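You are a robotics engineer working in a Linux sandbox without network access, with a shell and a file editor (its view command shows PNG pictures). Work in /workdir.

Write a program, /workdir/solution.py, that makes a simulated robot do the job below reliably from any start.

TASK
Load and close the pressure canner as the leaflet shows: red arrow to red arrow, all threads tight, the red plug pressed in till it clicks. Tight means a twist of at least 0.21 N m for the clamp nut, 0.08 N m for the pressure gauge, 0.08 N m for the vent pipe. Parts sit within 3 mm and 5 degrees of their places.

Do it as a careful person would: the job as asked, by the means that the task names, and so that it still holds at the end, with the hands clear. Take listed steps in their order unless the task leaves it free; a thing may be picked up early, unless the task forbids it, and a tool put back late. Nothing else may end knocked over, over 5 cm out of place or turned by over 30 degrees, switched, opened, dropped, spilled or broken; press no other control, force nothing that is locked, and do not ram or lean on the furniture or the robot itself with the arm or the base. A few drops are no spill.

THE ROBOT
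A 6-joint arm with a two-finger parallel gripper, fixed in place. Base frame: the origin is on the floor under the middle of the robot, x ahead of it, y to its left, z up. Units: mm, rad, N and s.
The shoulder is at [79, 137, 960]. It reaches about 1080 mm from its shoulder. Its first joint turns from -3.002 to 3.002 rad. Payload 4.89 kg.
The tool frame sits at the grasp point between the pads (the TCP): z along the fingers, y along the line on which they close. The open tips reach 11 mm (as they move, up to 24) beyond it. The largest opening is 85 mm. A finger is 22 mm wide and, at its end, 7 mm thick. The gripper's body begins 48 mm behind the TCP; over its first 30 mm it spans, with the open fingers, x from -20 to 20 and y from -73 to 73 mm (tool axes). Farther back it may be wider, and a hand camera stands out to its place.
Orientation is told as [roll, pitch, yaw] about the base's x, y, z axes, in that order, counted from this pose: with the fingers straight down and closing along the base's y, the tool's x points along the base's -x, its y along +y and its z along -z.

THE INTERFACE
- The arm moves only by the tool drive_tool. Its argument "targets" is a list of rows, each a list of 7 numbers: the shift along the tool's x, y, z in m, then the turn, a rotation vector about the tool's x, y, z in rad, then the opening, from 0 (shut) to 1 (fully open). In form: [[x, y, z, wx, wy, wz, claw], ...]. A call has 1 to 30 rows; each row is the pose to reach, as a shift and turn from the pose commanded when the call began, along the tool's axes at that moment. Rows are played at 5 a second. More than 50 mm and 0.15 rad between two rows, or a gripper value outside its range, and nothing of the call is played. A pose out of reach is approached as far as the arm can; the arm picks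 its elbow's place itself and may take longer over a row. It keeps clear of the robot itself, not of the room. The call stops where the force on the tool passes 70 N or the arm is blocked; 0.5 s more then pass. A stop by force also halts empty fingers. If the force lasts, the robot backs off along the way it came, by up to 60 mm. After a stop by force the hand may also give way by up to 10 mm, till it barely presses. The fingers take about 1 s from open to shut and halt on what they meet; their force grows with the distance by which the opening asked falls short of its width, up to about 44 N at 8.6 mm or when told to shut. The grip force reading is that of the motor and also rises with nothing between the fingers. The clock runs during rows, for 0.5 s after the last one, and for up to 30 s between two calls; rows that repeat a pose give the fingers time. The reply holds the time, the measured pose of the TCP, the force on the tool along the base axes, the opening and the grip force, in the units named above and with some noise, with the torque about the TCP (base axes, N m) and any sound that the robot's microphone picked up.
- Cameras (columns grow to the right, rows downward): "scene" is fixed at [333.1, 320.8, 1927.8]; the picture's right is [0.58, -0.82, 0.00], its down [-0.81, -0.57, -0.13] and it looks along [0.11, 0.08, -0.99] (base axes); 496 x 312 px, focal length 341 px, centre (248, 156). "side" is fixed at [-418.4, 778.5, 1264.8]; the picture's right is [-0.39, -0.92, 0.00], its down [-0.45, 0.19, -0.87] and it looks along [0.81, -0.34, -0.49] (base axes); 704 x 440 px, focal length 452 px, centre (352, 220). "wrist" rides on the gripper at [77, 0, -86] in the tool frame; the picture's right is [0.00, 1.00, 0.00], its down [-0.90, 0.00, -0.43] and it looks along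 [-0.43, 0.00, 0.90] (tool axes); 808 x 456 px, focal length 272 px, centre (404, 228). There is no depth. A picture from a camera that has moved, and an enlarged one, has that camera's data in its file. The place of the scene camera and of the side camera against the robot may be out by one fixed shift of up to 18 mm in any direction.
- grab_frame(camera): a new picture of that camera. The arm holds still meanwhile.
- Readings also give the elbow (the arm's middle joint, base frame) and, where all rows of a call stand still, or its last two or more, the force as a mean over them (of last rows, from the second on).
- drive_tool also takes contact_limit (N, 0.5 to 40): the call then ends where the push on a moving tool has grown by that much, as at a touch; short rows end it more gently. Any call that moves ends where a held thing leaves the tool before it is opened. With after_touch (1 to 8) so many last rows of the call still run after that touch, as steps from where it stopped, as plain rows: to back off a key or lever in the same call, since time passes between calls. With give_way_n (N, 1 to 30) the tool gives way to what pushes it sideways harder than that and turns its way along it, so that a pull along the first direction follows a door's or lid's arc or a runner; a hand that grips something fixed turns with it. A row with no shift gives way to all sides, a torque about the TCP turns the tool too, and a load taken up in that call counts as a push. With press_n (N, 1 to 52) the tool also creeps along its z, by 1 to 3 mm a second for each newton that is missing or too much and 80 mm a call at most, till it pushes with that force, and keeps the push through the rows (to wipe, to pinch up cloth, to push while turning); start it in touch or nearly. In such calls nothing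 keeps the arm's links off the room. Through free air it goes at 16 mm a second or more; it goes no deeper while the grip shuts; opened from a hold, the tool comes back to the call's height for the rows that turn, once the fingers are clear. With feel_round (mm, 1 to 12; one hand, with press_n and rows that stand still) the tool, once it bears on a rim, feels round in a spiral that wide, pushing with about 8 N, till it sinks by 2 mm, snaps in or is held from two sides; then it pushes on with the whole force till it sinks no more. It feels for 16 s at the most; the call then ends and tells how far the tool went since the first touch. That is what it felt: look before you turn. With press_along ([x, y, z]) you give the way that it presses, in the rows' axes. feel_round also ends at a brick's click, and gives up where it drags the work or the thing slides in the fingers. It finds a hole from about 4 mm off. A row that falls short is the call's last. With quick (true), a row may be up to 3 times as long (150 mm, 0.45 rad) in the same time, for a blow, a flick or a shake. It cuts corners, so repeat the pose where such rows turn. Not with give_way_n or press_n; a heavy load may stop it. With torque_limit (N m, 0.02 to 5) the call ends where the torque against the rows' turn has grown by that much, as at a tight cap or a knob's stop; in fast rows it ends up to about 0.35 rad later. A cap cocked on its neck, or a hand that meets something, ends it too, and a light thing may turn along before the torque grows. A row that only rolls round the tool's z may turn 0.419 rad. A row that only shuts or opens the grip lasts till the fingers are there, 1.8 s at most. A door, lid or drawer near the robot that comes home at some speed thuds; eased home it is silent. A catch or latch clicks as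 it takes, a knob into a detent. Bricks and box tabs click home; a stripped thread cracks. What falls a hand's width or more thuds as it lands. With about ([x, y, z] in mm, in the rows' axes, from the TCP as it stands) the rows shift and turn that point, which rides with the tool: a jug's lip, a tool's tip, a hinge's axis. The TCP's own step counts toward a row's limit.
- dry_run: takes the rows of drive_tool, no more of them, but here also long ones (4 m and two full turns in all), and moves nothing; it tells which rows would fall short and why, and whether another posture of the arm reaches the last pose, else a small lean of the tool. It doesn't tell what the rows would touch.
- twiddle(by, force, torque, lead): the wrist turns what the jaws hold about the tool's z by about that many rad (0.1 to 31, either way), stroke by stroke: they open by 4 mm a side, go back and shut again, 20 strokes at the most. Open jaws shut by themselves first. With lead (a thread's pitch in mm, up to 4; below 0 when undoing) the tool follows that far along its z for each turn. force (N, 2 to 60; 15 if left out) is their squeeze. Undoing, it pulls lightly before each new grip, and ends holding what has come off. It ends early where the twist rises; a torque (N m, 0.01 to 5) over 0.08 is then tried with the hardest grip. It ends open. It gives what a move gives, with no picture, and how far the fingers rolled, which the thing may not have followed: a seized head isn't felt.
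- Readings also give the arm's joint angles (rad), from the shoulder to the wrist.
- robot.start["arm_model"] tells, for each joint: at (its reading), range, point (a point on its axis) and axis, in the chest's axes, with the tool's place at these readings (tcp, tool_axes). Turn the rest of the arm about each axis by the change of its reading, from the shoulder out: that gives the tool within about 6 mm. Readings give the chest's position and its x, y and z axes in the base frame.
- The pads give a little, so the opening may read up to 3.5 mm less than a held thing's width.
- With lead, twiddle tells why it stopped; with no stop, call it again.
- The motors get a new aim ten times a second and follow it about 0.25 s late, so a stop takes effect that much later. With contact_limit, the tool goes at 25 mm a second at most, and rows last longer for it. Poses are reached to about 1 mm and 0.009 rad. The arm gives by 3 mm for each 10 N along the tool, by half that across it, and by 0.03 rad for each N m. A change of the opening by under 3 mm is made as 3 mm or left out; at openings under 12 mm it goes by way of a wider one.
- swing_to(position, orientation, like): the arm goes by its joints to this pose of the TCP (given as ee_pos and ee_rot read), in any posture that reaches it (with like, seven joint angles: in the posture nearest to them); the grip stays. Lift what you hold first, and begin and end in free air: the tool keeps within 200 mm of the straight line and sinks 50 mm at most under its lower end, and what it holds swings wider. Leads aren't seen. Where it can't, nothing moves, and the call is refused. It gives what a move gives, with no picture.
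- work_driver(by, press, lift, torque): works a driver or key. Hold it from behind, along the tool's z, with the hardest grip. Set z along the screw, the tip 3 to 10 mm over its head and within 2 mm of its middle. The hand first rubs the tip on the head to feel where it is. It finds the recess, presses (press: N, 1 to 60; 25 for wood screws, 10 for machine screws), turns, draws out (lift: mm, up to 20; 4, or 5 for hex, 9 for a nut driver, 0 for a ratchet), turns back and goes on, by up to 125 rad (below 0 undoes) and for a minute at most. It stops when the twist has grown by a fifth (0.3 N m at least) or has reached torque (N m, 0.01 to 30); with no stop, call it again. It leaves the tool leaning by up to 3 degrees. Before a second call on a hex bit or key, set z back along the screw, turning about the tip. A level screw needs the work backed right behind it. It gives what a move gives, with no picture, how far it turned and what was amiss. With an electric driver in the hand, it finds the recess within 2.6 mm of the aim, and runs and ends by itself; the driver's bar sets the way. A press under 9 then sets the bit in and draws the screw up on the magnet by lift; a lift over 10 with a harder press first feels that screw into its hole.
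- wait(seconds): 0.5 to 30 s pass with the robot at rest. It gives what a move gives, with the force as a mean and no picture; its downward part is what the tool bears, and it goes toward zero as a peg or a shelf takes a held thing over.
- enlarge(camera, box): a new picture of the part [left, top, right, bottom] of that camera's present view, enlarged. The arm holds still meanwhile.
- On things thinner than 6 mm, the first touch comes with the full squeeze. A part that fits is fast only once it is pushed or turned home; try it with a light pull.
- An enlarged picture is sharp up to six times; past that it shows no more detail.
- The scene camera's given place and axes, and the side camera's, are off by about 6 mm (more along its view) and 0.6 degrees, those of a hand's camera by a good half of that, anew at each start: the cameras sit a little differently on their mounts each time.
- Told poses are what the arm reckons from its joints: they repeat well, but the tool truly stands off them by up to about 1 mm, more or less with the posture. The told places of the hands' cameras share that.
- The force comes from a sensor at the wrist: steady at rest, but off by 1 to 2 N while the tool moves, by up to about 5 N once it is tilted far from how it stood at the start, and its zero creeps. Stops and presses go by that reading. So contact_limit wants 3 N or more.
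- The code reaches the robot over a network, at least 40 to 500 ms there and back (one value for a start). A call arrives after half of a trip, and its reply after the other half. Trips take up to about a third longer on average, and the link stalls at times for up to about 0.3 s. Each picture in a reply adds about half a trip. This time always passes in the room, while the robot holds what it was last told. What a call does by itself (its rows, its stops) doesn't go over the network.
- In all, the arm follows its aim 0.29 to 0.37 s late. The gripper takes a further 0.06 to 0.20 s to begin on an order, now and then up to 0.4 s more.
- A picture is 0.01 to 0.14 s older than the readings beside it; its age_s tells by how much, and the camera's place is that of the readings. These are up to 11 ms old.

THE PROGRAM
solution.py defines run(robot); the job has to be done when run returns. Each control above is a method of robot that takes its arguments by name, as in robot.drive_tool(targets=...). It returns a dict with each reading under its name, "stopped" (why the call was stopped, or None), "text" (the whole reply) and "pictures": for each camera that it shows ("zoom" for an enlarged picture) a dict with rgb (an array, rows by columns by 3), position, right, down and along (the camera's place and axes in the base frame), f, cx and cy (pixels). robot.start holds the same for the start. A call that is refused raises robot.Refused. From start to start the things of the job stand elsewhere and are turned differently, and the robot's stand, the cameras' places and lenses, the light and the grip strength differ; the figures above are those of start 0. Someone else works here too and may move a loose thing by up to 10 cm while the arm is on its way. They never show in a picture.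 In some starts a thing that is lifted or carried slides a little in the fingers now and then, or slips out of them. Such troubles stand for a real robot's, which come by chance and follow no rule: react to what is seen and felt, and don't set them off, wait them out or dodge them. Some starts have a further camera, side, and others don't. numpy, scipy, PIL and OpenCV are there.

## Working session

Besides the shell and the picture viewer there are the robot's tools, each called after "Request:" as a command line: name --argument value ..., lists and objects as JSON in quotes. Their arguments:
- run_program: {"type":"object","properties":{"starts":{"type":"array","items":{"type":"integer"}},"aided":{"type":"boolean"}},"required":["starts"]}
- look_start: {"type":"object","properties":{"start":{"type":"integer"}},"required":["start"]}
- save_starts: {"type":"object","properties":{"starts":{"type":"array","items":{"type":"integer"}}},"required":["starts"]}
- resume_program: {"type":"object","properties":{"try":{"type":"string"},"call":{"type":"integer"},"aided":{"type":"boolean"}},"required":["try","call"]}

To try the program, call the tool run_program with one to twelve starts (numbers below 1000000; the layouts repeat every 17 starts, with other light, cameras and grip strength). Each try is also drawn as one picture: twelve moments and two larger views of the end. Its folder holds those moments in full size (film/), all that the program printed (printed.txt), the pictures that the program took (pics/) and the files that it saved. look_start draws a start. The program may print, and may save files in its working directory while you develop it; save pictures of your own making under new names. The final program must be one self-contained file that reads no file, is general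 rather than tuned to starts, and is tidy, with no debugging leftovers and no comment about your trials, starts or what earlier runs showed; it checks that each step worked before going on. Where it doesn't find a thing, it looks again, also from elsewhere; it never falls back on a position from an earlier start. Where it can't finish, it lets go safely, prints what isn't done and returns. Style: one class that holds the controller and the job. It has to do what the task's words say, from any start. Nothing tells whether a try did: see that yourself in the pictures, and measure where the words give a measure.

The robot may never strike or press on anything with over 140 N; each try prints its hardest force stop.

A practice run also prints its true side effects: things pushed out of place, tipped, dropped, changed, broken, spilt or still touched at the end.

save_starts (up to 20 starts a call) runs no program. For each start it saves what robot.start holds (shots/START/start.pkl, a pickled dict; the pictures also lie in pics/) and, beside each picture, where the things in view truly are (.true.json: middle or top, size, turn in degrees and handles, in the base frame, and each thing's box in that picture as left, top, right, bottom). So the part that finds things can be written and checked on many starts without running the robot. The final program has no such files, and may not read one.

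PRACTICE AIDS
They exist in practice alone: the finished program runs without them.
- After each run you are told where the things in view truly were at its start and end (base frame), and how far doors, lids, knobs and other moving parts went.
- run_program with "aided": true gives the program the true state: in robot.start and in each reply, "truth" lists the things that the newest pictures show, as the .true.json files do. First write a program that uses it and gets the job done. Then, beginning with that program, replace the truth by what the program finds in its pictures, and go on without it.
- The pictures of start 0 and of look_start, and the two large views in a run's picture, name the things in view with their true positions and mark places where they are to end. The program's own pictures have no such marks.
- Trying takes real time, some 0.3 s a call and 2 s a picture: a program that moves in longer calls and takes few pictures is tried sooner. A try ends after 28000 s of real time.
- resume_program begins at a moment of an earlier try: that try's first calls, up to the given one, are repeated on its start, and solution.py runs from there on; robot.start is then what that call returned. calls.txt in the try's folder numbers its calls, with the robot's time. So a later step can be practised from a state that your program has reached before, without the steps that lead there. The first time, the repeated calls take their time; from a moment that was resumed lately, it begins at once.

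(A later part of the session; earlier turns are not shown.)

Request:
run_program --starts '[1,2,4]' --aided true

```text
start 1: the program ran to its end; ended at 1797 s after 872 calls; force stops 0; side effects: none; picture: runs/008_start1/film.png
truly, at the start (base frame, mm): canner pot middle [510.0, 592.0, 800.0], turned -35.0 degrees; jar rack middle [712.0, 412.0, 779.0], turned -45.0 degrees; small relish jar middle [496.0, 316.0, 770.0], turned 26.0 degrees; small relish jar middle [824.0, 124.0, 770.0], turned -67.0 degrees; small relish jar middle [625.0, 225.0, 770.0], turned -102.0 degrees; small relish jar middle [702.0, 150.0, 770.0], turned -12.0 degrees; canner lid middle [290.0, 774.0, 761.0], turned -48.0 degrees; regulator weight middle [568.0, 279.0, 748.0], turned -115.0 degrees; clamp nut middle [92.0, 723.0, 743.0], turned 3.0 degrees; clamp nut middle [255.0, 595.0, 743.0], turned -108.0 degrees; clamp nut middle [105.0, 813.0, 743.0], turned -13.0 degrees; clamp nut middle [393.0, 419.0, 743.0], turned 151.0 degrees; pressure gauge middle [910.0, 324.0, 756.0], turned -10.0 degrees; vent pipe middle [749.0, 210.0, 745.0], turned 43.0 degrees; safety plug middle [789.0, 506.0, 746.0], turned 78.0 degrees
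truly, at the end (base frame, mm): canner pot middle [510.0, 595.0, 800.0], turned -36.0 degrees; jar rack middle [517.0, 605.0, 785.0], turned -37.0 degrees; small relish jar middle [465.0, 598.0, 781.0], turned -2.0 degrees; small relish jar middle [510.0, 657.0, 781.0], turned 38.0 degrees; small relish jar middle [525.0, 554.0, 781.0], turned -27.0 degrees; small relish jar middle [569.0, 612.0, 781.0], turned -12.0 degrees; canner lid middle [517.0, 604.0, 859.0], turned -36.0 degrees; regulator weight middle [568.0, 279.0, 748.0], turned -115.0 degrees; clamp nut middle [634.0, 622.0, 858.0], turned -100.0 degrees; clamp nut middle [499.0, 722.0, 858.0], turned -135.0 degrees; clamp nut middle [535.0, 486.0, 858.0], turned -87.0 degrees; clamp nut middle [399.0, 586.0, 858.0], turned 161.0 degrees; pressure gauge middle [555.0, 656.0, 879.0], turned 47.0 degrees; vent pipe middle [543.0, 546.0, 880.0], turned -135.0 degrees; safety plug middle [453.0, 611.0, 868.0], turned 94.0 degrees; leaflet middle [734.0, 789.0, 868.0], turned -37.0 degrees
#790 Trying again: the plug does not click.
#799 Trying again: the plug does not click.
#808 Trying again: the plug does not click.
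#817 Trying again: the plug does not click.
#826 Trying again: the plug does not click.
#835 Trying again: the plug does not click.
#844 Trying again: the plug does not click.
#853 Trying again: the plug does not click.
#862 Trying again: the plug does not click.
#871 Trying again: the plug does not click.
#871 Stopped: the plug could not be fitted. Not fitted: plug, weight.

start 2: the program ran to its end; ended at 1974 s after 901 calls; force stops 0; side effects: none; picture: runs/008_start2/film.png
truly, at the start (base frame, mm): canner pot middle [526.0, 526.0, 800.0], turned -45.0 degrees; jar rack middle [770.0, 383.0, 779.0], turned 41.0 degrees; small relish jar middle [473.0, 345.0, 770.0], turned -19.0 degrees; small relish jar middle [587.0, 302.0, 770.0], turned -76.0 degrees; small relish jar middle [675.0, 156.0, 770.0], turned -178.0 degrees; small relish jar middle [842.0, 72.0, 770.0], turned -98.0 degrees; canner lid middle [279.0, 833.0, 761.0], turned 151.0 degrees; regulator weight middle [324.0, 605.0, 748.0], turned -97.0 degrees; clamp nut middle [342.0, 472.0, 743.0], turned 5.0 degrees; clamp nut middle [244.0, 623.0, 743.0], turned 128.0 degrees; clamp nut middle [394.0, 429.0, 743.0], turned -15.0 degrees; clamp nut middle [284.0, 535.0, 743.0], turned 25.0 degrees; pressure gauge middle [941.0, 226.0, 756.0], turned -45.0 degrees; vent pipe middle [708.0, 240.0, 745.0], turned 28.0 degrees; safety plug middle [554.0, 202.0, 746.0], turned 131.0 degrees
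truly, at the end (base frame, mm): canner pot middle [522.0, 525.0, 800.0], turned -41.0 degrees; jar rack middle [530.0, 534.0, 785.0], turned 52.0 degrees; small relish jar middle [478.0, 528.0, 781.0], turned -20.0 degrees; small relish jar middle [581.0, 540.0, 781.0], turned -92.0 degrees; small relish jar middle [536.0, 483.0, 781.0], turned -105.0 degrees; small relish jar middle [524.0, 586.0, 781.0], turned 6.0 degrees; canner lid middle [529.0, 535.0, 859.0], turned -41.0 degrees; regulator weight middle [324.0, 605.0, 748.0], turned -97.0 degrees; clamp nut middle [648.0, 542.0, 858.0], turned -66.0 degrees; clamp nut middle [537.0, 415.0, 858.0], turned 76.0 degrees; clamp nut middle [411.0, 526.0, 858.0], turned 7.0 degrees; clamp nut middle [522.0, 653.0, 858.0], turned -12.0 degrees; pressure gauge middle [689.0, 660.0, 751.0], turned -13.0 degrees; vent pipe middle [708.0, 240.0, 745.0], turned 28.0 degrees; safety plug middle [554.0, 202.0, 746.0], turned 131.0 degrees; leaflet middle [741.0, 803.0, 868.0], turned -54.0 degrees
#182 Trying again: the nut does not go into its place.
#190 Trying again: the nut does not go into its place.
#198 Trying again: the nut does not go into its place.
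#627 Trying again: the gauge does not get tight.
#689 Trying again: the gauge does not get tight.
#751 Trying again: the gauge does not get tight.
#811 Trying again: the fingers find no gauge to turn.
#827 Trying again: the fingers find no gauge to turn.
#843 Trying again: the fingers find no gauge to turn.
#859 Trying again: the fingers find no gauge to turn.
#868 Trying again: the fingers find no gauge to turn.
#884 Trying again: the fingers find no gauge to turn.
#900 Trying again: the fingers find no gauge to turn.
#900 Stopped: the gauge could not be fitted. Not fitted: gauge, pipe, plug, weight.

start 4: the program ran to its end; ended at 1513 s after 749 calls; force stops 0; side effects: none; picture: runs/008_start4/film.png
truly, at the start (base frame, mm): canner pot middle [444.0, 633.0, 800.0], turned -128.0 degrees; jar rack middle [647.0, 458.0, 779.0], turned -45.0 degrees; small relish jar middle [399.0, 318.0, 770.0], turned -26.0 degrees; small relish jar middle [487.0, 363.0, 770.0], turned 19.0 degrees; small relish jar middle [658.0, 101.0, 770.0], turned 155.0 degrees; small relish jar middle [842.0, 224.0, 770.0], turned 0.0 degrees; canner lid middle [146.0, 875.0, 761.0], turned 42.0 degrees; regulator weight middle [377.0, 430.0, 748.0], turned -103.0 degrees; clamp nut middle [241.0, 716.0, 743.0], turned 131.0 degrees; clamp nut middle [276.0, 471.0, 743.0], turned 40.0 degrees; clamp nut middle [-61.0, 798.0, 743.0], turned -20.0 degrees; clamp nut middle [265.0, 772.0, 743.0], turned -120.0 degrees; pressure gauge middle [578.0, 233.0, 756.0], turned 1.0 degrees; vent pipe middle [505.0, 183.0, 745.0], turned 145.0 degrees; safety plug middle [565.0, 134.0, 746.0], turned 126.0 degrees; fittings holder middle [746.0, 308.0, 745.0],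 turned -45.0 degrees
truly, at the end (base frame, mm): canner pot middle [443.0, 632.0, 800.0], turned -129.0 degrees; jar rack middle [452.0, 625.0, 785.0], turned -39.0 degrees; small relish jar middle [459.0, 573.0, 781.0], turned 33.0 degrees; small relish jar middle [505.0, 630.0, 781.0], turned 3.0 degrees; small relish jar middle [402.0, 620.0, 781.0], turned -176.0 degrees; small relish jar middle [447.0, 677.0, 781.0], turned 88.0 degrees; canner lid middle [452.0, 625.0, 859.0], turned -129.0 degrees; regulator weight middle [377.0, 430.0, 748.0], turned -103.0 degrees; clamp nut middle [571.0, 638.0, 858.0], turned 76.0 degrees; clamp nut middle [439.0, 743.0, 858.0], turned 25.0 degrees; clamp nut middle [466.0, 507.0, 858.0], turned -128.0 degrees; clamp nut middle [334.0, 612.0, 858.0], turned -156.0 degrees; pressure gauge middle [502.0, 585.0, 879.0], turned 11.0 degrees; vent pipe middle [392.0, 602.0, 880.0], turned -130.0 degrees; safety plug middle [462.0, 688.0, 868.0], turned 167.0 degrees; leaflet middle [601.0, 860.0, 868.0], turned -44.0 degrees
#667 Trying again: the plug does not click.
#676 Trying again: the plug does not click.
#685 Trying again: the plug does not click.
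#694 Trying again: the plug does not click.
#703 Trying again: the plug does not click.
#712 Trying again: the plug does not click.
#721 Trying again: the plug does not click.
#730 Trying again: the plug does not click.
#739 Trying again: the plug does not click.
#748 Trying again: the plug does not click.
#748 Stopped: the plug could not be fitted. Not fitted: plug, weight.
```

```bash
cd /workdir && grep -v "   drive" runs/008_start4/log.txt | cut -c1-210
```

```text
  69.3 #35 calib [ 0.16 -2.94 -1.58] [ 1.2   1.65 -2.56] tz 735.9 sup 0.88 d [-3.7 -2.4  1.5] tilt 0.0 dyaw -0.3 ERR [-0.8 -0.2  0.9] tilt 0/0 yaw -128/-128
  69.3 #35 register plug 0.92 [564 134 735] t0; nut 0.90 [-61 797 736] t0; nut 0.89 [274 471 734] t0; nut 0.87 [240 716 735] t0; rack 0.86 [646 459 735] t0; weight 0.85 [376 431 735] t0; nut 0.82 [264 772 735] 
  69.3 #35 ==== install rack 0
 109.5 #40 register rack 0.88 [646 459 735] t0 ERR [-0.7  1.   0.3] tilt 0/0 yaw 45/-45
 109.5 #40 plan lean 0 tilt 0 roll -0.2 w 22 open 44 at [ 0.   0.  92.3]
 114.6 #43 pregrasp sup 0.92 d [ 0.1 -0.1 -0.3] tilt 0.0 dyaw 0.0 col 0.86 ERR [-0.6  0.9  0. ] tilt 0/0 yaw 45/-45
 121.3 #46 picked w 21.6
 125.3 #49 hold sup 0.91 d [ 0.1  0.6 -0.3] tilt 0.2 dyaw 0.0 ERR [-1.5  0.5  0.4] tilt 0/0 yaw 51/-38
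 125.3 #49 canner sup 0.77 d [-0.  -0.1  0. ] tilt 0.0 dyaw -0.0 ERR [-0.9 -0.3  0.9] tilt 0/0 yaw -128/-128
 129.8 #52 hold sup 0.90 d [ 0.1 -0.   6. ] tilt 0.1 dyaw 0.1 ERR [-0.6  0.6 -0.3] tilt 0/0 yaw 51/-38
 140.2 #54    height over seat -1.4 off [0.2  0.35]
 140.2 #54    height over seat -1.4 off [0.2  0.35]
 145.7 #58 inspect sup 0.94 d [-0.   0.3 -0.9] tilt 0.1 dyaw -0.1 ERR [-0.9  0.9  0.2] tilt 0/0 yaw 51/-38
 145.7 #58 ==== install jar 0
 156.2 #63 register jar 0.86 [841 225 735] t0 ERR [-0.7  1.1 -0.1] tilt 0/0 yaw 0/0
 156.2 #63 plan lean 0 tilt 0 roll -0.0 w 49 open 71 at [ 0.   0.  75.3]
 163.8 #66 pregrasp sup 0.88 d [-0.3  0.1  0.2] tilt 0.0 dyaw 0.0 col 0.89 ERR [-1.   1.1  0.1] tilt 0/0 yaw 0/0
 171.1 #69 picked w 48.8
 177.9 #72 hold sup 0.86 d [-0.2  0.2 -0.2] tilt 0.3 dyaw 0.0 ERR [-0.6  0.2 -0.1] tilt 0/0 yaw 89/89
 177.9 #72 canner sup 0.89 d [ 0.3 -0.2 -0.1] tilt 0.0 dyaw -0.0 ERR [-0.6 -0.5  0.9] tilt 0/0 yaw -128/-128
 188.2 #74    height over seat -1.0 off [0.61 0.59]
 188.2 #74    height over seat -1.0 off [0.61 0.59]
 193.0 #78 inspect sup 0.86 d [ 0.2  0.  -0.6] tilt 0.2 dyaw 0.0 ERR [-0.7  0.3  0.5] tilt 0/0 yaw 51/89
 193.0 #78 ==== install jar 1
 203.4 #83 register jar 0.83 [658 102 735] t0 ERR [-0.5  0.6 -0.3] tilt 0/0 yaw 0/155
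 203.4 #83 plan lean 0 tilt 0 roll 0.1 w 49 open 71 at [ 0.   0.  75.3]
 209.8 #86 pregrasp sup 0.87 d [0.  0.1 0.3] tilt 0.0 dyaw 0.0 col 0.89 ERR [-0.4  0.7 -0. ] tilt 0/0 yaw 0/155
 217.1 #89 picked w 49.2
 225.2 #93 hold sup 0.90 d [0.3 0.4 0. ] tilt 0.2 dyaw -0.0 ERR [-1.1 -0.   0.7] tilt 0/0 yaw 29/-176
 225.2 #93 canner sup 0.87 d [-0.3  0.3 -0. ] tilt 0.0 dyaw -0.1 ERR [-0.9 -0.2  0.8] tilt 0/0 yaw -128/-128
 236.1 #95    height over seat -0.9 off [1.14 0.26]
 236.1 #95    height over seat -0.9 off [1.14 0.26]
 240.5 #99 inspect sup 0.89 d [ 0.7  0.2 -0.3] tilt 0.1 dyaw -0.0 ERR [-1.6  0.1  0.7] tilt 0/0 yaw 51/-176
 240.5 #99 ==== install jar 2
 249.4 #104 register jar 0.78 [398 319 735] t0 ERR [-0.8  0.7 -0.4] tilt 0/0 yaw 0/-26
 249.4 #104 plan lean 0 tilt 0 roll 0.1 w 49 open 71 at [ 0.   0.  75.3]
 256.3 #107 pregrasp sup 0.80 d [0.1 0.1 0.2] tilt 0.0 dyaw -0.0 col 0.82 ERR [-0.6  0.8 -0.2] tilt 0/0 yaw 0/-26
 263.6 #110 picked w 49.2
 271.0 #114 hold sup 0.94 d [ 0.   0.3 -0.2] tilt 0.1 dyaw -0.0 ERR [-0.2  0.4  0.4] tilt 0/0 yaw 59/33
 271.0 #114 canner sup 0.86 d [ 0.3 -0.2 -0.1] tilt 0.0 dyaw 0.0 ERR [-0.6 -0.4  0.7] tilt 0/0 yaw -128/-128
 281.8 #116    height over seat -0.7 off [ 0.39 -0.93]
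 281.8 #116    height over seat -0.7 off [ 0.39 -0.93]
 286.1 #120 inspect sup 0.86 d [ 0.1 -0.5 -0.6] tilt 0.2 dyaw -0.0 ERR [-1.3  0.7  0.4] tilt 0/0 yaw 51/34
 286.1 #120 ==== install jar 3
 294.6 #125 register jar 0.79 [487 363 735] t0 ERR [-0.4  0.1  0.3] tilt 0/0 yaw 0/19
 294.6 #125 plan lean 0 tilt 0 roll 0.1 w 49 open 71 at [ 0.   0.  75.3]
 300.9 #128 pregrasp sup 0.84 d [ 0.2  0.  -0. ] tilt 0.0 dyaw -0.0 col 0.88 ERR [-0.2  0.2  0.3] tilt 0/0 yaw 0/19
 307.6 #131 picked w 49.2
 314.3 #135 hold sup 0.90 d [-0.3  0.7 -0.5] tilt 0.4 dyaw 0.0 ERR [-1.4 -0.   0.9] tilt 0/0 yaw -15/3
 314.3 #135 canner sup 0.84 d [-0.2  0.1  0.1] tilt 0.0 dyaw 0.1 ERR [-0.8 -0.3  0.8] tilt 0/0 yaw -127/-128
 324.6 #137    height over seat -0.9 off [0.62 0.03]
 324.6 #137    height over seat -0.9 off [0.62 0.03]
 329.3 #141 inspect sup 0.93 d [-0.3 -0.2 -0.2] tilt 0.4 dyaw -0.0 ERR [-1.3  0.9  0.8] tilt 0/0 yaw 51/3
 329.3 #141 ==== install lid 0
 340.7 #147 register lid 0.90 [145 875 735] t0 ERR [-1.  -0.2 -0.2] tilt 0/0 yaw 42/42
 340.7 #147 plan lean 0 tilt 0 roll -0.1 w 39 open 61 at [ 0.   0.  55.8]
 345.9 #150 pregrasp sup 0.82 d [ 0.2  0.2 -0.4] tilt 0.0 dyaw 0.0 col 0.85 ERR [-0.8 -0.  -0.6] tilt 0/0 yaw 42/42
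 353.3 #153 picked w 40.0
 363.3 #157 hold sup 0.83 d [0.1 0.3 0.6] tilt 0.2 dyaw -0.0 ERR [-1.   1.  -0.9] tilt 0/0 yaw -127/-128
 363.3 #157 canner sup 0.77 d [-0.5  0.3 -0. ] tilt 0.0 dyaw 0.1 ERR [-1.3 -0.   0.7] tilt 0/0 yaw -127/-128
 367.8 #160 hold sup 0.83 d [-0.1 -0.   5.5] tilt 0.1 dyaw -0.0 ERR [-0.3  0.9 -1. ] tilt 0/0 yaw -127/-128
 374.7 #162    height over seat -1.5 off [-0.    0.73]
 374.7 #162    height over seat -1.5 off [-0.    0.73]
 379.3 #166 inspect sup 0.83 d [-0.1  0.3 -0.9] tilt 0.3 dyaw -0.1 ERR [-0.3  0.3 -0.4] tilt 0/0 yaw -128/-128
 379.3 #166 ==== install nut 0
 390.6 #171 register nut 0.93 [-61 798 734] t0 ERR [-0.3  0.2 -0.3] tilt 0/0 yaw 16/-20
 390.6 #171 plan lean 0 tilt 0 roll 0.1 w 30 open 52 at [ 0.   0.  27.3]
 396.8 #174 pregrasp sup 0.99 d [-0.1  0.2 -0. ] tilt 0.0 dyaw -11.6 col 0.96 ERR [-0.3  0.5 -0.3] tilt 0/0 yaw 16/-20
 403.7 #177 picked w 30.8
 412.0 #181 hold sup 0.97 d [ 0.4  0.5 -0.4] tilt 0.4 dyaw 8.4 ERR [-0.4  0.7 -1.1] tilt 0/0 yaw 2/-67
 412.0 #181 canner sup 0.74 d [ 0.1 -1.5 -0.1] tilt 0.0 dyaw -0.0 ERR [-1.2 -1.6  0.6] tilt 0/0 yaw -127/-128
 417.2 #183    height over seat 12.9 off [0.13 0.07]
 420.4 #184    height over seat 4.7 off [0.67 0.96]
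 547.0 #260 tighten True zero 0.013 last 0.353
 551.6 #264 inspect sup 0.93 d [-0.2  0.4 -2.4] tilt 0.1 dyaw -0.4 ERR [-0.7  0.2 -0.8] tilt 0/0 yaw -128/-129
 551.6 #264 ==== install nut 1
 561.9 #269 register nut 0.91 [275 472 735] t0 ERR [-1.1  0.6  0. ] tilt 0/0 yaw 40/40
 561.9 #269 plan lean 0 tilt 0 roll 0.0 w 30 open 52 at [ 0.   0.  27.2]
 568.1 #272 pregrasp sup 0.99 d [ 0.1  0.  -0.1] tilt 0.0 dyaw -11.7 col 0.94 ERR [-1.   0.6 -0.1] tilt 0/0 yaw 40/40
 574.8 #275 picked w 31.3
 582.0 #279 hold sup 0.95 d [ 0.4  1.  -0.9] tilt 0.4 dyaw 0.3 ERR [-0.4  0.9 -1.5] tilt 0/0 yaw 45/45
 582.0 #279 canner sup 0.82 d [-0.4  1.   0. ] tilt 0.0 dyaw -0.4 ERR [-1.5  0.5  0.6] tilt 0/0 yaw -128/-128
 588.0 #281    height over seat 5.4 off [0.63 0.41]
 588.0 #281    height over seat 5.4 off [0.63 0.41]
 709.8 #347 tighten True zero 0.020 last 0.357
 714.9 #351 inspect sup 0.88 d [-0.1 -0.2 -2.2] tilt 0.2 dyaw -2.0 ERR [-0.3 -0.2 -0.6] tilt 0/0 yaw -118/25
 714.9 #351 ==== install nut 2
 724.3 #356 register nut 0.90 [240 716 735] t0 ERR [-0.9  0.   0.9] tilt 0/0 yaw 22/131
 724.3 #356 plan lean 0 tilt 0 roll 0.1 w 30 open 52 at [ 0.   0.  27.2]
 731.2 #359 pregrasp sup 0.99 d [ 0.1  0.3 -0.4] tilt 0.0 dyaw -12.0 col 0.91 ERR [-0.7  0.3  0.6] tilt 0/0 yaw 22/131
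 737.9 #362 picked w 30.4
 745.1 #366 hold sup 0.97 d [1.1 0.8 4. ] tilt 1.1 dyaw 0.4 ERR [ 0.2  0.6 -1. ] tilt 1/1 yaw 0/108
 745.1 #366 canner sup 0.80 d [ 0.  -1.  -0.2] tilt 0.0 dyaw 0.4 ERR [-0.6 -0.6  0.5] tilt 0/0 yaw -127/-128
 750.6 #368    height over seat 11.1 off [0.97 0.3 ]
 756.6 #369    height over seat 5.0 off [1.67 0.85]
 877.2 #435 tighten True zero 0.013 last 0.393
 881.8 #439 inspect sup 0.87 d [ 1.  -1.  -1.6] tilt 0.2 dyaw 9.2 ERR [-0.8 -0.2 -0.2] tilt 0/0 yaw -106/75
 881.8 #439 ==== install nut 3
 894.5 #445 register nut 0.97 [264 772 735] t0 ERR [-0.8  0.5  0.2] tilt 0/0 yaw 24/-120
 894.5 #445 plan lean 0 tilt 0 roll 0.1 w 30 open 52 at [ 0.   0.  27.2]
 900.8 #448 pregrasp sup 0.99 d [-0.   0.3 -0.1] tilt 0.0 dyaw 11.5 col 0.91 ERR [-0.8  0.8  0.1] tilt 0/0 yaw 59/-120
 907.5 #451 picked w 30.4
 913.7 #455 hold sup 0.96 d [ 0.3  0.7 -1.2] tilt 0.5 dyaw 0.9 ERR [-0.5  1.2 -2. ] tilt 0/0 yaw 50/-129
 913.7 #455 canner sup 0.71 d [-1.7 -0.5 -0.2] tilt 0.0 dyaw -0.2 ERR [-2.2 -0.   0.3] tilt 0/0 yaw -128/-128
 919.0 #457    height over seat 13.3 off [ 0.04 -0.61]
 923.2 #458    height over seat 4.9 off [1.71 0.78]
1034.1 #517 tighten True zero 0.013 last 0.350
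1038.9 #521 inspect sup 0.86 d [ 1.1 -0.  -1.5] tilt 0.4 dyaw 7.3 ERR [-0.8 -0.2 -0.2] tilt 0/0 yaw -120/-156
1038.9 #521 ==== install gauge 0
1048.5 #526 register gauge 0.70 [577 234 735] t0 ERR [-1.   0.5  0.3] tilt 0/0 yaw 20/1
1048.5 #526 plan lean 0 tilt 0 roll -0.0 w 44 open 66 at [ 0.  0. 44.]
1054.8 #529 pregrasp sup 0.62 d [ 0.2 -0.3  0. ] tilt 0.0 dyaw 0.0 col 1.00 ERR [-0.7  0.2  0.3] tilt 0/0 yaw 60/1
1061.5 #532 picked w 44.9
1068.5 #536 hold sup 0.83 d [-0.   0.2 -0.1] tilt 0.2 dyaw 0.0 ERR [-0.7 -0.3  0.7] tilt 0/1 yaw 108/10
1068.5 #536 canner sup 0.76 d [ 0.2 -0.5 -0. ] tilt 0.0 dyaw -0.0 ERR [-2.  -0.5  0.3] tilt 0/0 yaw -128/-128
1073.8 #538    height over seat 2.9 off [-0.05 -0.35]
1073.8 #538    height over seat 2.9 off [-0.05 -0.35]
1138.4 #574 tighten True zero 0.027 last 0.173
1143.3 #578 inspect sup 0.77 d [-0.2 -0.3 -0.5] tilt 0.4 dyaw 0.0 ERR [-1.1 -0.2  0.2] tilt 0/0 yaw -108/12
1143.3 #578 ==== install pipe 0
1152.6 #583 register pipe 0.82 [523 171 745] t90 ERR [-0.1  1.1 -0.4] tilt 90/90 yaw 30/145
1152.6 #583 plan lean 50 tilt 40 roll -2.3 w 23 open 45 at [-19.2  -0.1  28.5]
1160.7 #586 pregrasp sup 0.93 d [ 0.5 -0.   0.2] tilt 1.4 dyaw -56.6 col 0.50 ERR [ 0.5  1.1 -0.7] tilt 91/90 yaw -25/145
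1167.4 #589 picked w 23.7
1176.4 #593 hold sup 0.94 d [ 0.8  1.  -1. ] tilt 4.1 dyaw 0.2 ERR [ 0.2  1.8 -0.5] tilt 3/1 yaw 44/-136
1176.4 #593 canner sup 0.40 d [-1.7 -0.1 -0.1] tilt 0.0 dyaw 0.7 ERR [-3.8 -0.7  0.2] tilt 0/0 yaw -127/-128
1181.7 #595    height over seat 6.6 off [0.04 0.4 ]
1188.8 #596    height over seat 1.3 off [2.93 3.24]
1268.2 #637 tighten True zero 0.007 last 0.153
1273.0 #641 inspect sup 0.98 d [1.  1.5 0. ] tilt 0.0 dyaw -1.1 ERR [-0.8  0.9  0.6] tilt 0/0 yaw -128/-130
1273.0 #641 ==== install plug 0
1284.6 #647 register plug 1.00 [565 135 735] t0 ERR [-0.3  0.6 -0.6] tilt 0/0 yaw 0/126
1284.6 #647 plan lean 0 tilt 0 roll -0.1 w 21 open 43 at [ 0.   0.  34.3]
1290.0 #650 pregrasp sup 1.00 d [ 0.3 -0.1 -0.1] tilt 0.0 dyaw 0.0 col 1.00 ERR [-0.   0.4 -0.7] tilt 0/0 yaw 0/126
1296.6 #653 picked w 19.6
1305.3 #657 hold sup 0.94 d [ 0.1  0.1 -0.7] tilt 2.0 dyaw 0.0 ERR [-0.9  0.6  0.1] tilt 1/1 yaw 44/171
1305.3 #657 canner sup 0.73 d [ 1.5  0.5 -0.1] tilt 0.0 dyaw -0.4 ERR [-2.2 -0.1  0.1] tilt 0/0 yaw -127/-128
1310.8 #659    height over seat 0.2 off [0.96 0.21]
1310.8 #659    height over seat 0.2 off [0.96 0.21]
1330.0 #667 PRINT Trying again: the plug does not click.
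1350.2 #676 PRINT Trying again: the plug does not click.
1370.0 #685 PRINT Trying again: the plug does not click.
1389.8 #694 PRINT Trying again: the plug does not click.
1410.0 #703 PRINT Trying again: the plug does not click.
1430.2 #712 PRINT Trying again: the plug does not click.
1450.1 #721 PRINT Trying again: the plug does not click.
1470.1 #730 PRINT Trying again: the plug does not click.
1490.4 #739 PRINT Trying again: the plug does not click.
1510.5 #748 PRINT Trying again: the plug does not click.
1510.5 #748 PRINT Stopped: the plug could not be fitted. Not fitted: plug, weight.
1512.7 #749 end cpu 86.233681978
```

View /workdir/runs/008_start4/film.png

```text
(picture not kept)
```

```bash
cd /workdir && grep -A14 "#657 canner" runs/008_start4/log.txt | cut -c1-330; echo; grep -A60 "install plug" runs/008_start1/log.txt | head -22 | cut -c1-330; ls runs/008_start4 | grep -v "^[wo][0-9]" | tr '\n' ' '
```

```text
1305.3 #657 canner sup 0.73 d [ 1.5  0.5 -0.1] tilt 0.0 dyaw -0.4 ERR [-2.2 -0.1  0.1] tilt 0/0 yaw -127/-128
1307.6 #658    drive 4 {} p [457.6, 686.4, 909.1] F [-0.2, -0.6, -0.6] Mz 0.03 w 20.7 q6 -0.031  ["joints allow a turn about the tool's z of: [2.967, -2.967]"]
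1310.8 #659    drive 12 {'contact_limit': 6} p [458.7, 686.5, 893.6] F [1.9, 0.3, 1.0] Mz 0.02 w 20.7 q6 -0.031  ["joints allow a turn about the tool's z of: [2.967, -2.967]"]
1310.8 #659    height over seat 0.2 off [0.96 0.21]
1310.8 #659    height over seat 0.2 off [0.96 0.21]
1312.4 #660    drive 2 {} p [457.5, 686.1, 892.7] F [-0.3, -0.5, -0.3] Mz 0.02 w 29.2 q6 -0.031  ["joints allow a turn about the tool's z of: [2.967, -2.967]"]
1314.0 #661    drive 4 {} p [456.4, 685.4, 932.8] F [-0.3, -0.2, -1.0] Mz 0.0 w 29.2 q6 -0.031  ["joints allow a turn about the tool's z of: [2.967, -2.967]"]
1315.8 #662    drive 2 {} p [456.4, 685.4, 932.8] F [-0.1, -0.4, -1.2] Mz 0.0 w 0.0 q6 -0.031  ["joints allow a turn about the tool's z of: [2.967, -2.967]"]
1317.4 #663    drive 4 {} p [458.6, 687.2, 916.0] F [-0.4, -0.8, -0.4] Mz 0.04 w 0.0 q6 -0.031  ["joints allow a turn about the tool's z of: [2.967, -2.967]"]
1320.4 #664    drive 12 {'contact_limit': 4} p [458.6, 687.1, 904.9] F [-0.2, -0.5, 0.1] Mz 0.03 w 0.0 q6 -0.031 stopped in row 12: the force on the tool changed by as much as was asked; the commanded po ["joints allow a turn about the tool's z of: [2.967, -2.967]"]
1323.6 #665    drive 12 {'press_n': 20} p [458.9, 687.0, 903.6] F [-3.0, -3.4, 19.8] Mz 0.0 w 0.0 q6 -0.031  ["joints allow a turn about the tool's z of: [2.967, -2.967]", 'heard: snap']
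1326.8 #666    drive 12 {'press_n': 35} p [458.9, 687.2, 903.5] F [-4.8, -5.9, 34.4] Mz 0.04 w 0.0 q6 -0.033  ["joints allow a turn about the tool's z of: [2.967, -2.967]"]
1330.0 #667    drive 12 {'press_n': 50} p [458.9, 687.3, 903.5] F [-4.0, -6.7, 49.9] Mz -0.09 w 0.0 q6 -0.031  ["joints allow a turn about the tool's z of: [2.967, -2.967]"]
1330.0 #667 PRINT Trying again: the plug does not click.
1332.2 #668    drive 2 {} p [459.2, 688.0, 904.0] F [-0.1, -0.8, 0.2] Mz 0.01 w 9.9 q6 -0.031  ["joints allow a turn about the tool's z of: [2.967, -2.967]"]

1536.9 #764 ==== install plug 0
1540.6 #765    drive 9 {} p [790.9, 502.6, 932.0] F [-0.7, 0.1, 0.1] Mz 0.01 w 84.7 q6 0.702  ["joints allow a turn about the tool's z of: [2.269, -3.665]"]
1542.5 #766    drive 5 {} p [791.1, 502.5, 885.8] F [-0.1, -0.2, 0.6] Mz 0.03 w 84.7 q6 0.702  ["joints allow a turn about the tool's z of: [2.269, -3.665]"]
1545.0 #768    drive 4 {} p [791.1, 502.5, 885.9] F [-0.1, -0.2, 0.8] Mz 0.02 w 84.7 q6 0.702  ["joints allow a turn about the tool's z of: [2.269, -3.665]"]
1548.8 #769    drive 14 {} p [787.0, 509.8, 885.7] F [-0.1, -0.3, -0.4] Mz 0.02 w 84.7 q6 -0.7  ["joints allow a turn about the tool's z of: [3.665, -2.269]"]
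1548.8 #770 register plug 0.99 [790 508 734] t0 ERR [ 0.7  1.5 -1.9] tilt 0/0 yaw 0/78
1548.8 #770 plan lean 0 tilt 0 roll 0.1 w 21 open 43 at [ 0.   0.  34.3]
1553.2 #771    drive 9 {} p [790.1, 508.1, 885.9] F [-0.3, 0.6, -0.1] Mz 0.02 w 43.2 q6 0.063  ["joints allow a turn about the tool's z of: [2.967, -2.967]"]
1555.2 #772    drive 5 {} p [790.0, 507.6, 808.5] F [-0.6, 0.2, 0.2] Mz 0.03 w 43.2 q6 0.061  ["joints allow a turn about the tool's z of: [2.967, -2.967]"]
1555.2 #773 pregrasp sup 1.00 d [ 0.4  0.2 -0.1] tilt 0.0 dyaw 0.0 col 1.00 ERR [ 1.1  1.7 -2. ] tilt 0/0 yaw 0/78
1557.6 #774    drive 4 {} p [790.0, 507.2, 798.9] F [-0.1, 0.4, 0.7] Mz 0.02 w 43.2 q6 0.061  ["joints allow a turn about the tool's z of: [2.967, -2.967]"]
1560.7 #775    drive 8 {'contact_limit': 6} p [790.0, 507.9, 767.6] F [0.0, 0.2, 0.5] Mz 0.02 w 43.2 q6 0.061  ["joints allow a turn about the tool's z of: [2.967, -2.967]"]
1562.7 #776    drive 2 {} p [790.0, 507.9, 767.9] F [0.3, 0.2, 1.0] Mz 0.03 w 20.1 q6 0.066  ["joints allow a turn about the tool's z of: [2.967, -2.967]"]
1562.7 #776 picked w 20.1
1565.6 #777    drive 7 {} p [786.9, 505.7, 940.6] F [-0.1, 0.5, -0.8] Mz 0.0 w 20.1 q6 0.066  ["joints allow a turn about the tool's z of: [2.967, -2.967]"]
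1568.7 #778    drive 11 {} p [452.0, 611.2, 941.7] F [-0.1, 0.1, 0.3] Mz 0.02 w 20.1 q6 0.138  ["joints allow a turn about the tool's z of: [2.793, -3.142]"]
1570.5 #779    drive 4 {} p [453.0, 611.0, 912.0] F [-0.7, 0.1, 0.1] Mz 0.02 w 20.7 q6 0.127  ["joints allow a turn about the tool's z of: [2.793, -3.142]"]
1570.5 #780 hold sup 0.64 d [-0.8 -0.6 -0.4] tilt 2.0 dyaw -0.0 ERR [ 0.5  0.5 -1.3] tilt 1/2 yaw 17/95
1570.5 #780 canner sup 0.58 d [ 0.1  0.7 -0.1] tilt 0.0 dyaw -0.2 ERR [-0.4  1.5 -1.5] tilt 0/0 yaw -36/-36
1573.4 #781    drive 4 {} p [451.7, 610.9, 907.4] F [-0.4, 0.1, 0.6] Mz 0.02 w 20.7 q6 0.127  ["joints allow a turn about the tool's z of: [2.793, -3.142]"]
1576.8 #782    drive 12 {'contact_limit': 6} p [452.9, 610.7, 892.6] F [0.0, 0.0, 2.9] Mz 0.03 w 20.7 q6 0.126  ["joints allow a turn about the tool's z of: [2.793, -3.142]"]
1576.8 #782    height over seat 0.9 off [ 0.47 -0.02]
calls.txt film film.png log.txt pics printed.txt s035_rack0.pkl s058_jar0.pkl s078_jar1.pkl s099_jar2.pkl s120_jar3.pkl s141_lid0.pkl s166_nut0.pkl s264_nut1.pkl s351_nut2.pkl s439_nut3.pkl s521_gauge0.pkl s578_pipe0.pkl s641_plug0.pkl solution.py 
```

```bash
cd /workdir && grep -A30 "install nut 0" runs/008_start2/log.txt | cut -c1-260;  grep -A18 "install gauge" runs/008_start2/log.txt | cut -c1-260; grep -E "canner|calib" runs/008_start2/log.txt | cut -c1-150
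```

```text
 403.3 #163 ==== install nut 0
 408.2 #164    drive 17 {} p [348.3, 472.3, 925.4] F [0.9, 0.7, -0.5] Mz -0.04 w 84.8 q6 0.698  ["joints allow a turn about the tool's z of: [2.269, -3.665]"]
 409.9 #165    drive 4 {} p [348.3, 471.9, 885.9] F [-0.4, 1.1, 0.1] Mz -0.02 w 84.8 q6 0.7  ["joints allow a turn about the tool's z of: [2.269, -3.665]"]
 414.2 #167    drive 14 {} p [342.2, 477.6, 886.1] F [0.3, 0.9, -0.3] Mz -0.03 w 84.8 q6 -0.705  ["joints allow a turn about the tool's z of: [3.665, -2.269]"]
 414.2 #168 register nut 0.87 [342 471 733] t0 ERR [-0.3 -0.7 -1. ] tilt 0/0 yaw 5/5
 414.2 #168 plan lean 0 tilt 0 roll 0.0 w 30 open 52 at [ 0.   0.  27.2]
 419.4 #169    drive 9 {} p [342.3, 471.2, 885.6] F [0.2, 0.4, -0.5] Mz -0.04 w 52.8 q6 0.037  ["joints allow a turn about the tool's z of: [2.967, -2.967]"]
 421.3 #170    drive 5 {} p [341.6, 471.3, 800.8] F [0.1, 0.5, 0.2] Mz -0.01 w 52.8 q6 0.037  ["joints allow a turn about the tool's z of: [2.967, -2.967]"]
 421.3 #171 pregrasp sup 0.96 d [-0.   0.2 -0.1] tilt 0.0 dyaw -11.9 col 0.97 ERR [-0.3 -0.6 -1.1] tilt 0/0 yaw 5/5
 423.5 #172    drive 4 {} p [341.9, 471.7, 792.2] F [-0.1, 0.2, -0.8] Mz -0.02 w 52.8 q6 0.037  ["joints allow a turn about the tool's z of: [2.967, -2.967]"]
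 426.6 #173    drive 8 {'contact_limit': 6} p [341.9, 471.6, 760.3] F [0.0, 0.5, -0.3] Mz -0.03 w 52.8 q6 0.037  ["joints allow a turn about the tool's z of: [2.967, -2.967]"]
 428.5 #174    drive 2 {} p [341.9, 471.6, 760.4] F [-0.3, 0.5, -0.3] Mz -0.02 w 30.4 q6 0.037  ["joints allow a turn about the tool's z of: [2.967, -2.967]"]
 428.5 #174 picked w 30.4
 431.1 #175    drive 7 {} p [341.6, 471.4, 933.6] F [0.1, 0.7, -1.0] Mz -0.05 w 30.4 q6 0.037  ["joints allow a turn about the tool's z of: [2.967, -2.967]"]
 434.2 #176    drive 11 {} p [651.3, 541.0, 934.1] F [0.3, 0.3, -0.5] Mz -0.04 w 30.4 q6 -0.012  ["joints allow a turn about the tool's z of: [2.967, -2.967]"]
 435.9 #177    drive 4 {} p [651.3, 541.0, 903.5] F [-0.4, 0.7, 0.2] Mz -0.02 w 30.4 q6 -0.012  ["joints allow a turn about the tool's z of: [2.967, -2.967]"]
 435.9 #178 hold sup 0.97 d [-0.2 -0.1  0.2] tilt 0.5 dyaw 6.1 ERR [-0.  -0.2 -1.8] tilt 0/0 yaw 26/-4
 435.9 #178 canner sup 0.82 d [-0.  -0.3 -0.1] tilt 0.0 dyaw 0.0 ERR [-1.3 -1.3 -0.8] tilt 0/0 yaw -41/-45
 438.3 #179    drive 4 {} p [650.3, 540.3, 899.6] F [-0.2, 0.6, -0.1] Mz -0.03 w 30.4 q6 -0.016  ["joints allow a turn about the tool's z of: [2.967, -2.967]"]
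 441.5 #180    drive 15 {'contact_limit': 6} p [651.3, 540.0, 891.1] F [-0.1, 1.0, -0.1] Mz -0.02 w 30.4 q6 -0.016 stopped in row 12: the force on the tool changed by as much as was asked; the commanded po ["joints allow a turn about the tool's z of: [2.967, -
 441.5 #180    height over seat 14.6 off [0.26 0.02]
 459.0 #181    drive 3 {'press_n': 9, 'feel_round': 3} p [649.8, 537.4, 891.0] F [2.4, -0.7, 7.4] Mz -0.03 w 30.4 q6 0.0  ["joints allow a turn about the tool's z of: [2.967, -2.967]", 'the tool went since the first touch: [-1.6, -2.4, -0.1]']
 459.0 #181    height over seat 14.4 off [-1.14 -2.73]
 459.0 #181    height over seat 14.4 off [-1.14 -2.73]
 460.8 #182    drive 4 {} p [648.0, 538.1, 899.2] F [0.0, 0.7, -1.4] Mz -0.04 w 30.4 q6 -0.007  ["joints allow a turn about the tool's z of: [2.967, -2.967]"]
 460.8 #182 PRINT Trying again: the nut does not go into its place.
 462.5 #183    drive 4 {} p [648.0, 538.2, 929.0] F [0.0, 0.2, -1.4] Mz -0.04 w 30.4 q6 -0.007  ["joints allow a turn about the tool's z of: [2.967, -2.967]"]
 464.4 #184    drive 4 {} p [650.9, 540.2, 929.2] F [0.2, -0.2, -0.9] Mz -0.04 w 30.4 q6 -0.016  ["joints allow a turn about the tool's z of: [2.967, -2.967]"]
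 466.1 #185    drive 4 {} p [650.7, 540.4, 903.9] F [-0.3, 0.5, 0.1] Mz -0.02 w 30.4 q6 -0.016  ["joints allow a turn about the tool's z of: [2.967, -2.967]"]
 466.1 #186 hold sup 0.97 d [ 0.3  0.1 -0.5] tilt 0.5 dyaw -5.4 ERR [-0.4  0.3 -2. ] tilt 0/0 yaw 33/-4
 466.1 #186 canner sup 0.84 d [ 0.1 -0.1 -0.1] tilt 0.0 dyaw 0.0 ERR [-1.1 -1.4 -0.9] tilt 0/0 yaw -41/-45
1236.1 #552 ==== install gauge 0
1240.5 #553    drive 14 {} p [933.7, 224.2, 917.2] F [0.0, 0.9, -1.0] Mz -0.05 w 85.3 q6 0.688  ["joints allow a turn about the tool's z of: [2.269, -3.665]"]
1242.2 #554    drive 4 {} p [932.9, 224.0, 904.0] F [0.4, 0.3, -0.6] Mz -0.04 w 85.3 q6 0.689  ["joints allow a turn about the tool's z of: [2.269, -3.665]"]
1244.5 #556    drive 4 {} p [932.9, 224.0, 904.1] F [0.3, 0.5, -0.5] Mz -0.03 w 85.3 q6 0.689  ["joints allow a turn about the tool's z of: [2.269, -3.665]"]
1248.2 #557    drive 14 {} p [932.1, 230.6, 904.5] F [0.3, 0.1, -1.0] Mz -0.04 w 85.3 q6 -0.707  ["joints allow a turn about the tool's z of: [3.665, -2.269]"]
1248.2 #558 register gauge 0.74 [940 225 734] t0 ERR [-0.7 -0.7 -0.8] tilt 0/0 yaw 40/-45
1248.2 #558 plan lean 0 tilt 0 roll 0.1 w 44 open 66 at [-1.6  1.2 44. ]
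1253.2 #559    drive 9 {} p [929.4, 227.7, 904.1] F [-0.1, 0.7, -0.7] Mz -0.04 w 65.9 q6 0.047  ["joints allow a turn about the tool's z of: [2.967, -2.967]"]
1255.1 #560    drive 5 {} p [941.0, 231.5, 819.1] F [-0.4, 0.1, -0.9] Mz -0.02 w 66.4 q6 0.051  ["joints allow a turn about the tool's z of: [2.967, -2.967]"]
1255.1 #561 pregrasp sup 0.73 d [ 0.1 -0.1 -0. ] tilt 0.0 dyaw -0.0 col 1.00 ERR [-0.6 -0.8 -0.8] tilt 0/0 yaw 40/-45
1257.4 #562    drive 4 {} p [938.1, 224.5, 810.6] F [0.4, 0.4, -0.7] Mz -0.03 w 66.4 q6 0.059  ["joints allow a turn about the tool's z of: [2.967, -2.967]"]
1260.4 #563    drive 8 {'contact_limit': 6} p [938.3, 224.3, 778.2] F [0.0, 0.6, -0.4] Mz -0.03 w 66.4 q6 0.059  ["joints allow a turn about the tool's z of: [2.967, -2.967]"]
1262.3 #564    drive 2 {} p [938.2, 224.4, 778.4] F [0.1, 0.7, -0.3] Mz -0.03 w 44.4 q6 0.059  ["joints allow a turn about the tool's z of: [2.967, -2.967]"]
1262.3 #564 picked w 44.4
1264.9 #565    drive 7 {} p [919.3, 219.6, 936.1] F [0.2, 0.5, -1.8] Mz -0.04 w 44.4 q6 0.058  ["joints allow a turn about the tool's z of: [2.967, -2.967]"]
1268.9 #566    drive 15 {} p [572.0, 579.0, 936.1] F [0.2, 0.1, -2.1] Mz -0.03 w 44.4 q6 0.127  ["joints allow a turn about the tool's z of: [2.793, -3.142]"]
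1270.6 #567    drive 4 {} p [571.9, 578.9, 921.4] F [0.2, 0.1, -0.9] Mz -0.02 w 44.4 q6 0.127  ["joints allow a turn about the tool's z of: [2.793, -3.142]"]
1270.6 #568 hold sup 0.89 d [ 0.2  0.2 -0.5] tilt 0.3 dyaw 0.0 ERR [ 0.  -0.9 -1.3] tilt 0/0 yaw 108/-16
1270.6 #568 canner sup 0.49 d [-1.1  0.9 -0.1] tilt 0.0 dyaw 0.1 ERR [-0.9  0.5 -1.4] tilt 0/0 yaw -40/-41
  70.3 #33 calib [ 2.2  -0.54 -0.36] [-0.44 -0.82  0.21] tz 734.6 sup 0.71 d [-1.8  1.   0.6] tilt 0.0 dyaw -0.7 ERR [-0.5 -1.1 -0.4] tilt 0/0 yaw -41
 128.7 #47 canner sup 0.65 d [ 0.1 -0.4 -0.1] tilt 0.0 dyaw -0.0 ERR [-0.3 -1.5 -0.5] tilt 0/0 yaw -41/-45
 185.4 #71 canner sup 0.85 d [ 0.1  0.3 -0. ] tilt 0.0 dyaw 0.0 ERR [-0.2 -1.2 -0.5] tilt 0/0 yaw -41/-45
 230.3 #91 canner sup 0.77 d [-0.4 -0.1 -0. ] tilt 0.0 dyaw 0.1 ERR [-0.6 -1.3 -0.5] tilt 0/0 yaw -41/-45
 278.9 #112 canner sup 0.80 d [ 0.1 -0.1 -0. ] tilt 0.0 dyaw 0.3 ERR [-0.5 -1.4 -0.6] tilt 0/0 yaw -41/-45
 324.0 #132 canner sup 0.81 d [0.3 0.  0. ] tilt 0.0 dyaw -0.3 ERR [-0.2 -1.3 -0.5] tilt 0/0 yaw -41/-45
 373.1 #153 canner sup 0.76 d [-1.   0.3 -0.2] tilt 0.0 dyaw 0.1 ERR [-1.2 -1.  -0.7] tilt 0/0 yaw -41/-45
 435.9 #178 canner sup 0.82 d [-0.  -0.3 -0.1] tilt 0.0 dyaw 0.0 ERR [-1.3 -1.3 -0.8] tilt 0/0 yaw -41/-45
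 466.1 #186 canner sup 0.84 d [ 0.1 -0.1 -0.1] tilt 0.0 dyaw 0.0 ERR [-1.1 -1.4 -0.9] tilt 0/0 yaw -41/-45
 496.3 #194 canner sup 0.85 d [-0.   0.  -0.1] tilt 0.0 dyaw 0.1 ERR [-1.2 -1.4 -1. ] tilt 0/0 yaw -41/-45
 526.5 #202 canner sup 0.83 d [ 0.1 -0.  -0.1] tilt 0.0 dyaw -0.0 ERR [-1.1 -1.4 -1.1] tilt 0/0 yaw -41/-45
 724.5 #300 canner sup 0.68 d [-1.   2.2  0. ] tilt 0.0 dyaw 1.1 ERR [-0.9 -0.4 -1.1] tilt 0/0 yaw -40/-44
 916.4 #396 canner sup 0.60 d [-1.4 -1.8 -0.1] tilt 0.0 dyaw -0.0 ERR [-2.3  0.8 -1.3] tilt 0/0 yaw -40/-42
1095.5 #482 canner sup 0.46 d [-1.5 -0.3 -0.1] tilt 0.0 dyaw -0.1 ERR [-0.8 -0.5 -1.3] tilt 0/0 yaw -40/-41
1270.6 #568 canner sup 0.49 d [-1.1  0.9 -0.1] tilt 0.0 dyaw 0.1 ERR [-0.9  0.5 -1.4] tilt 0/0 yaw -40/-41
```

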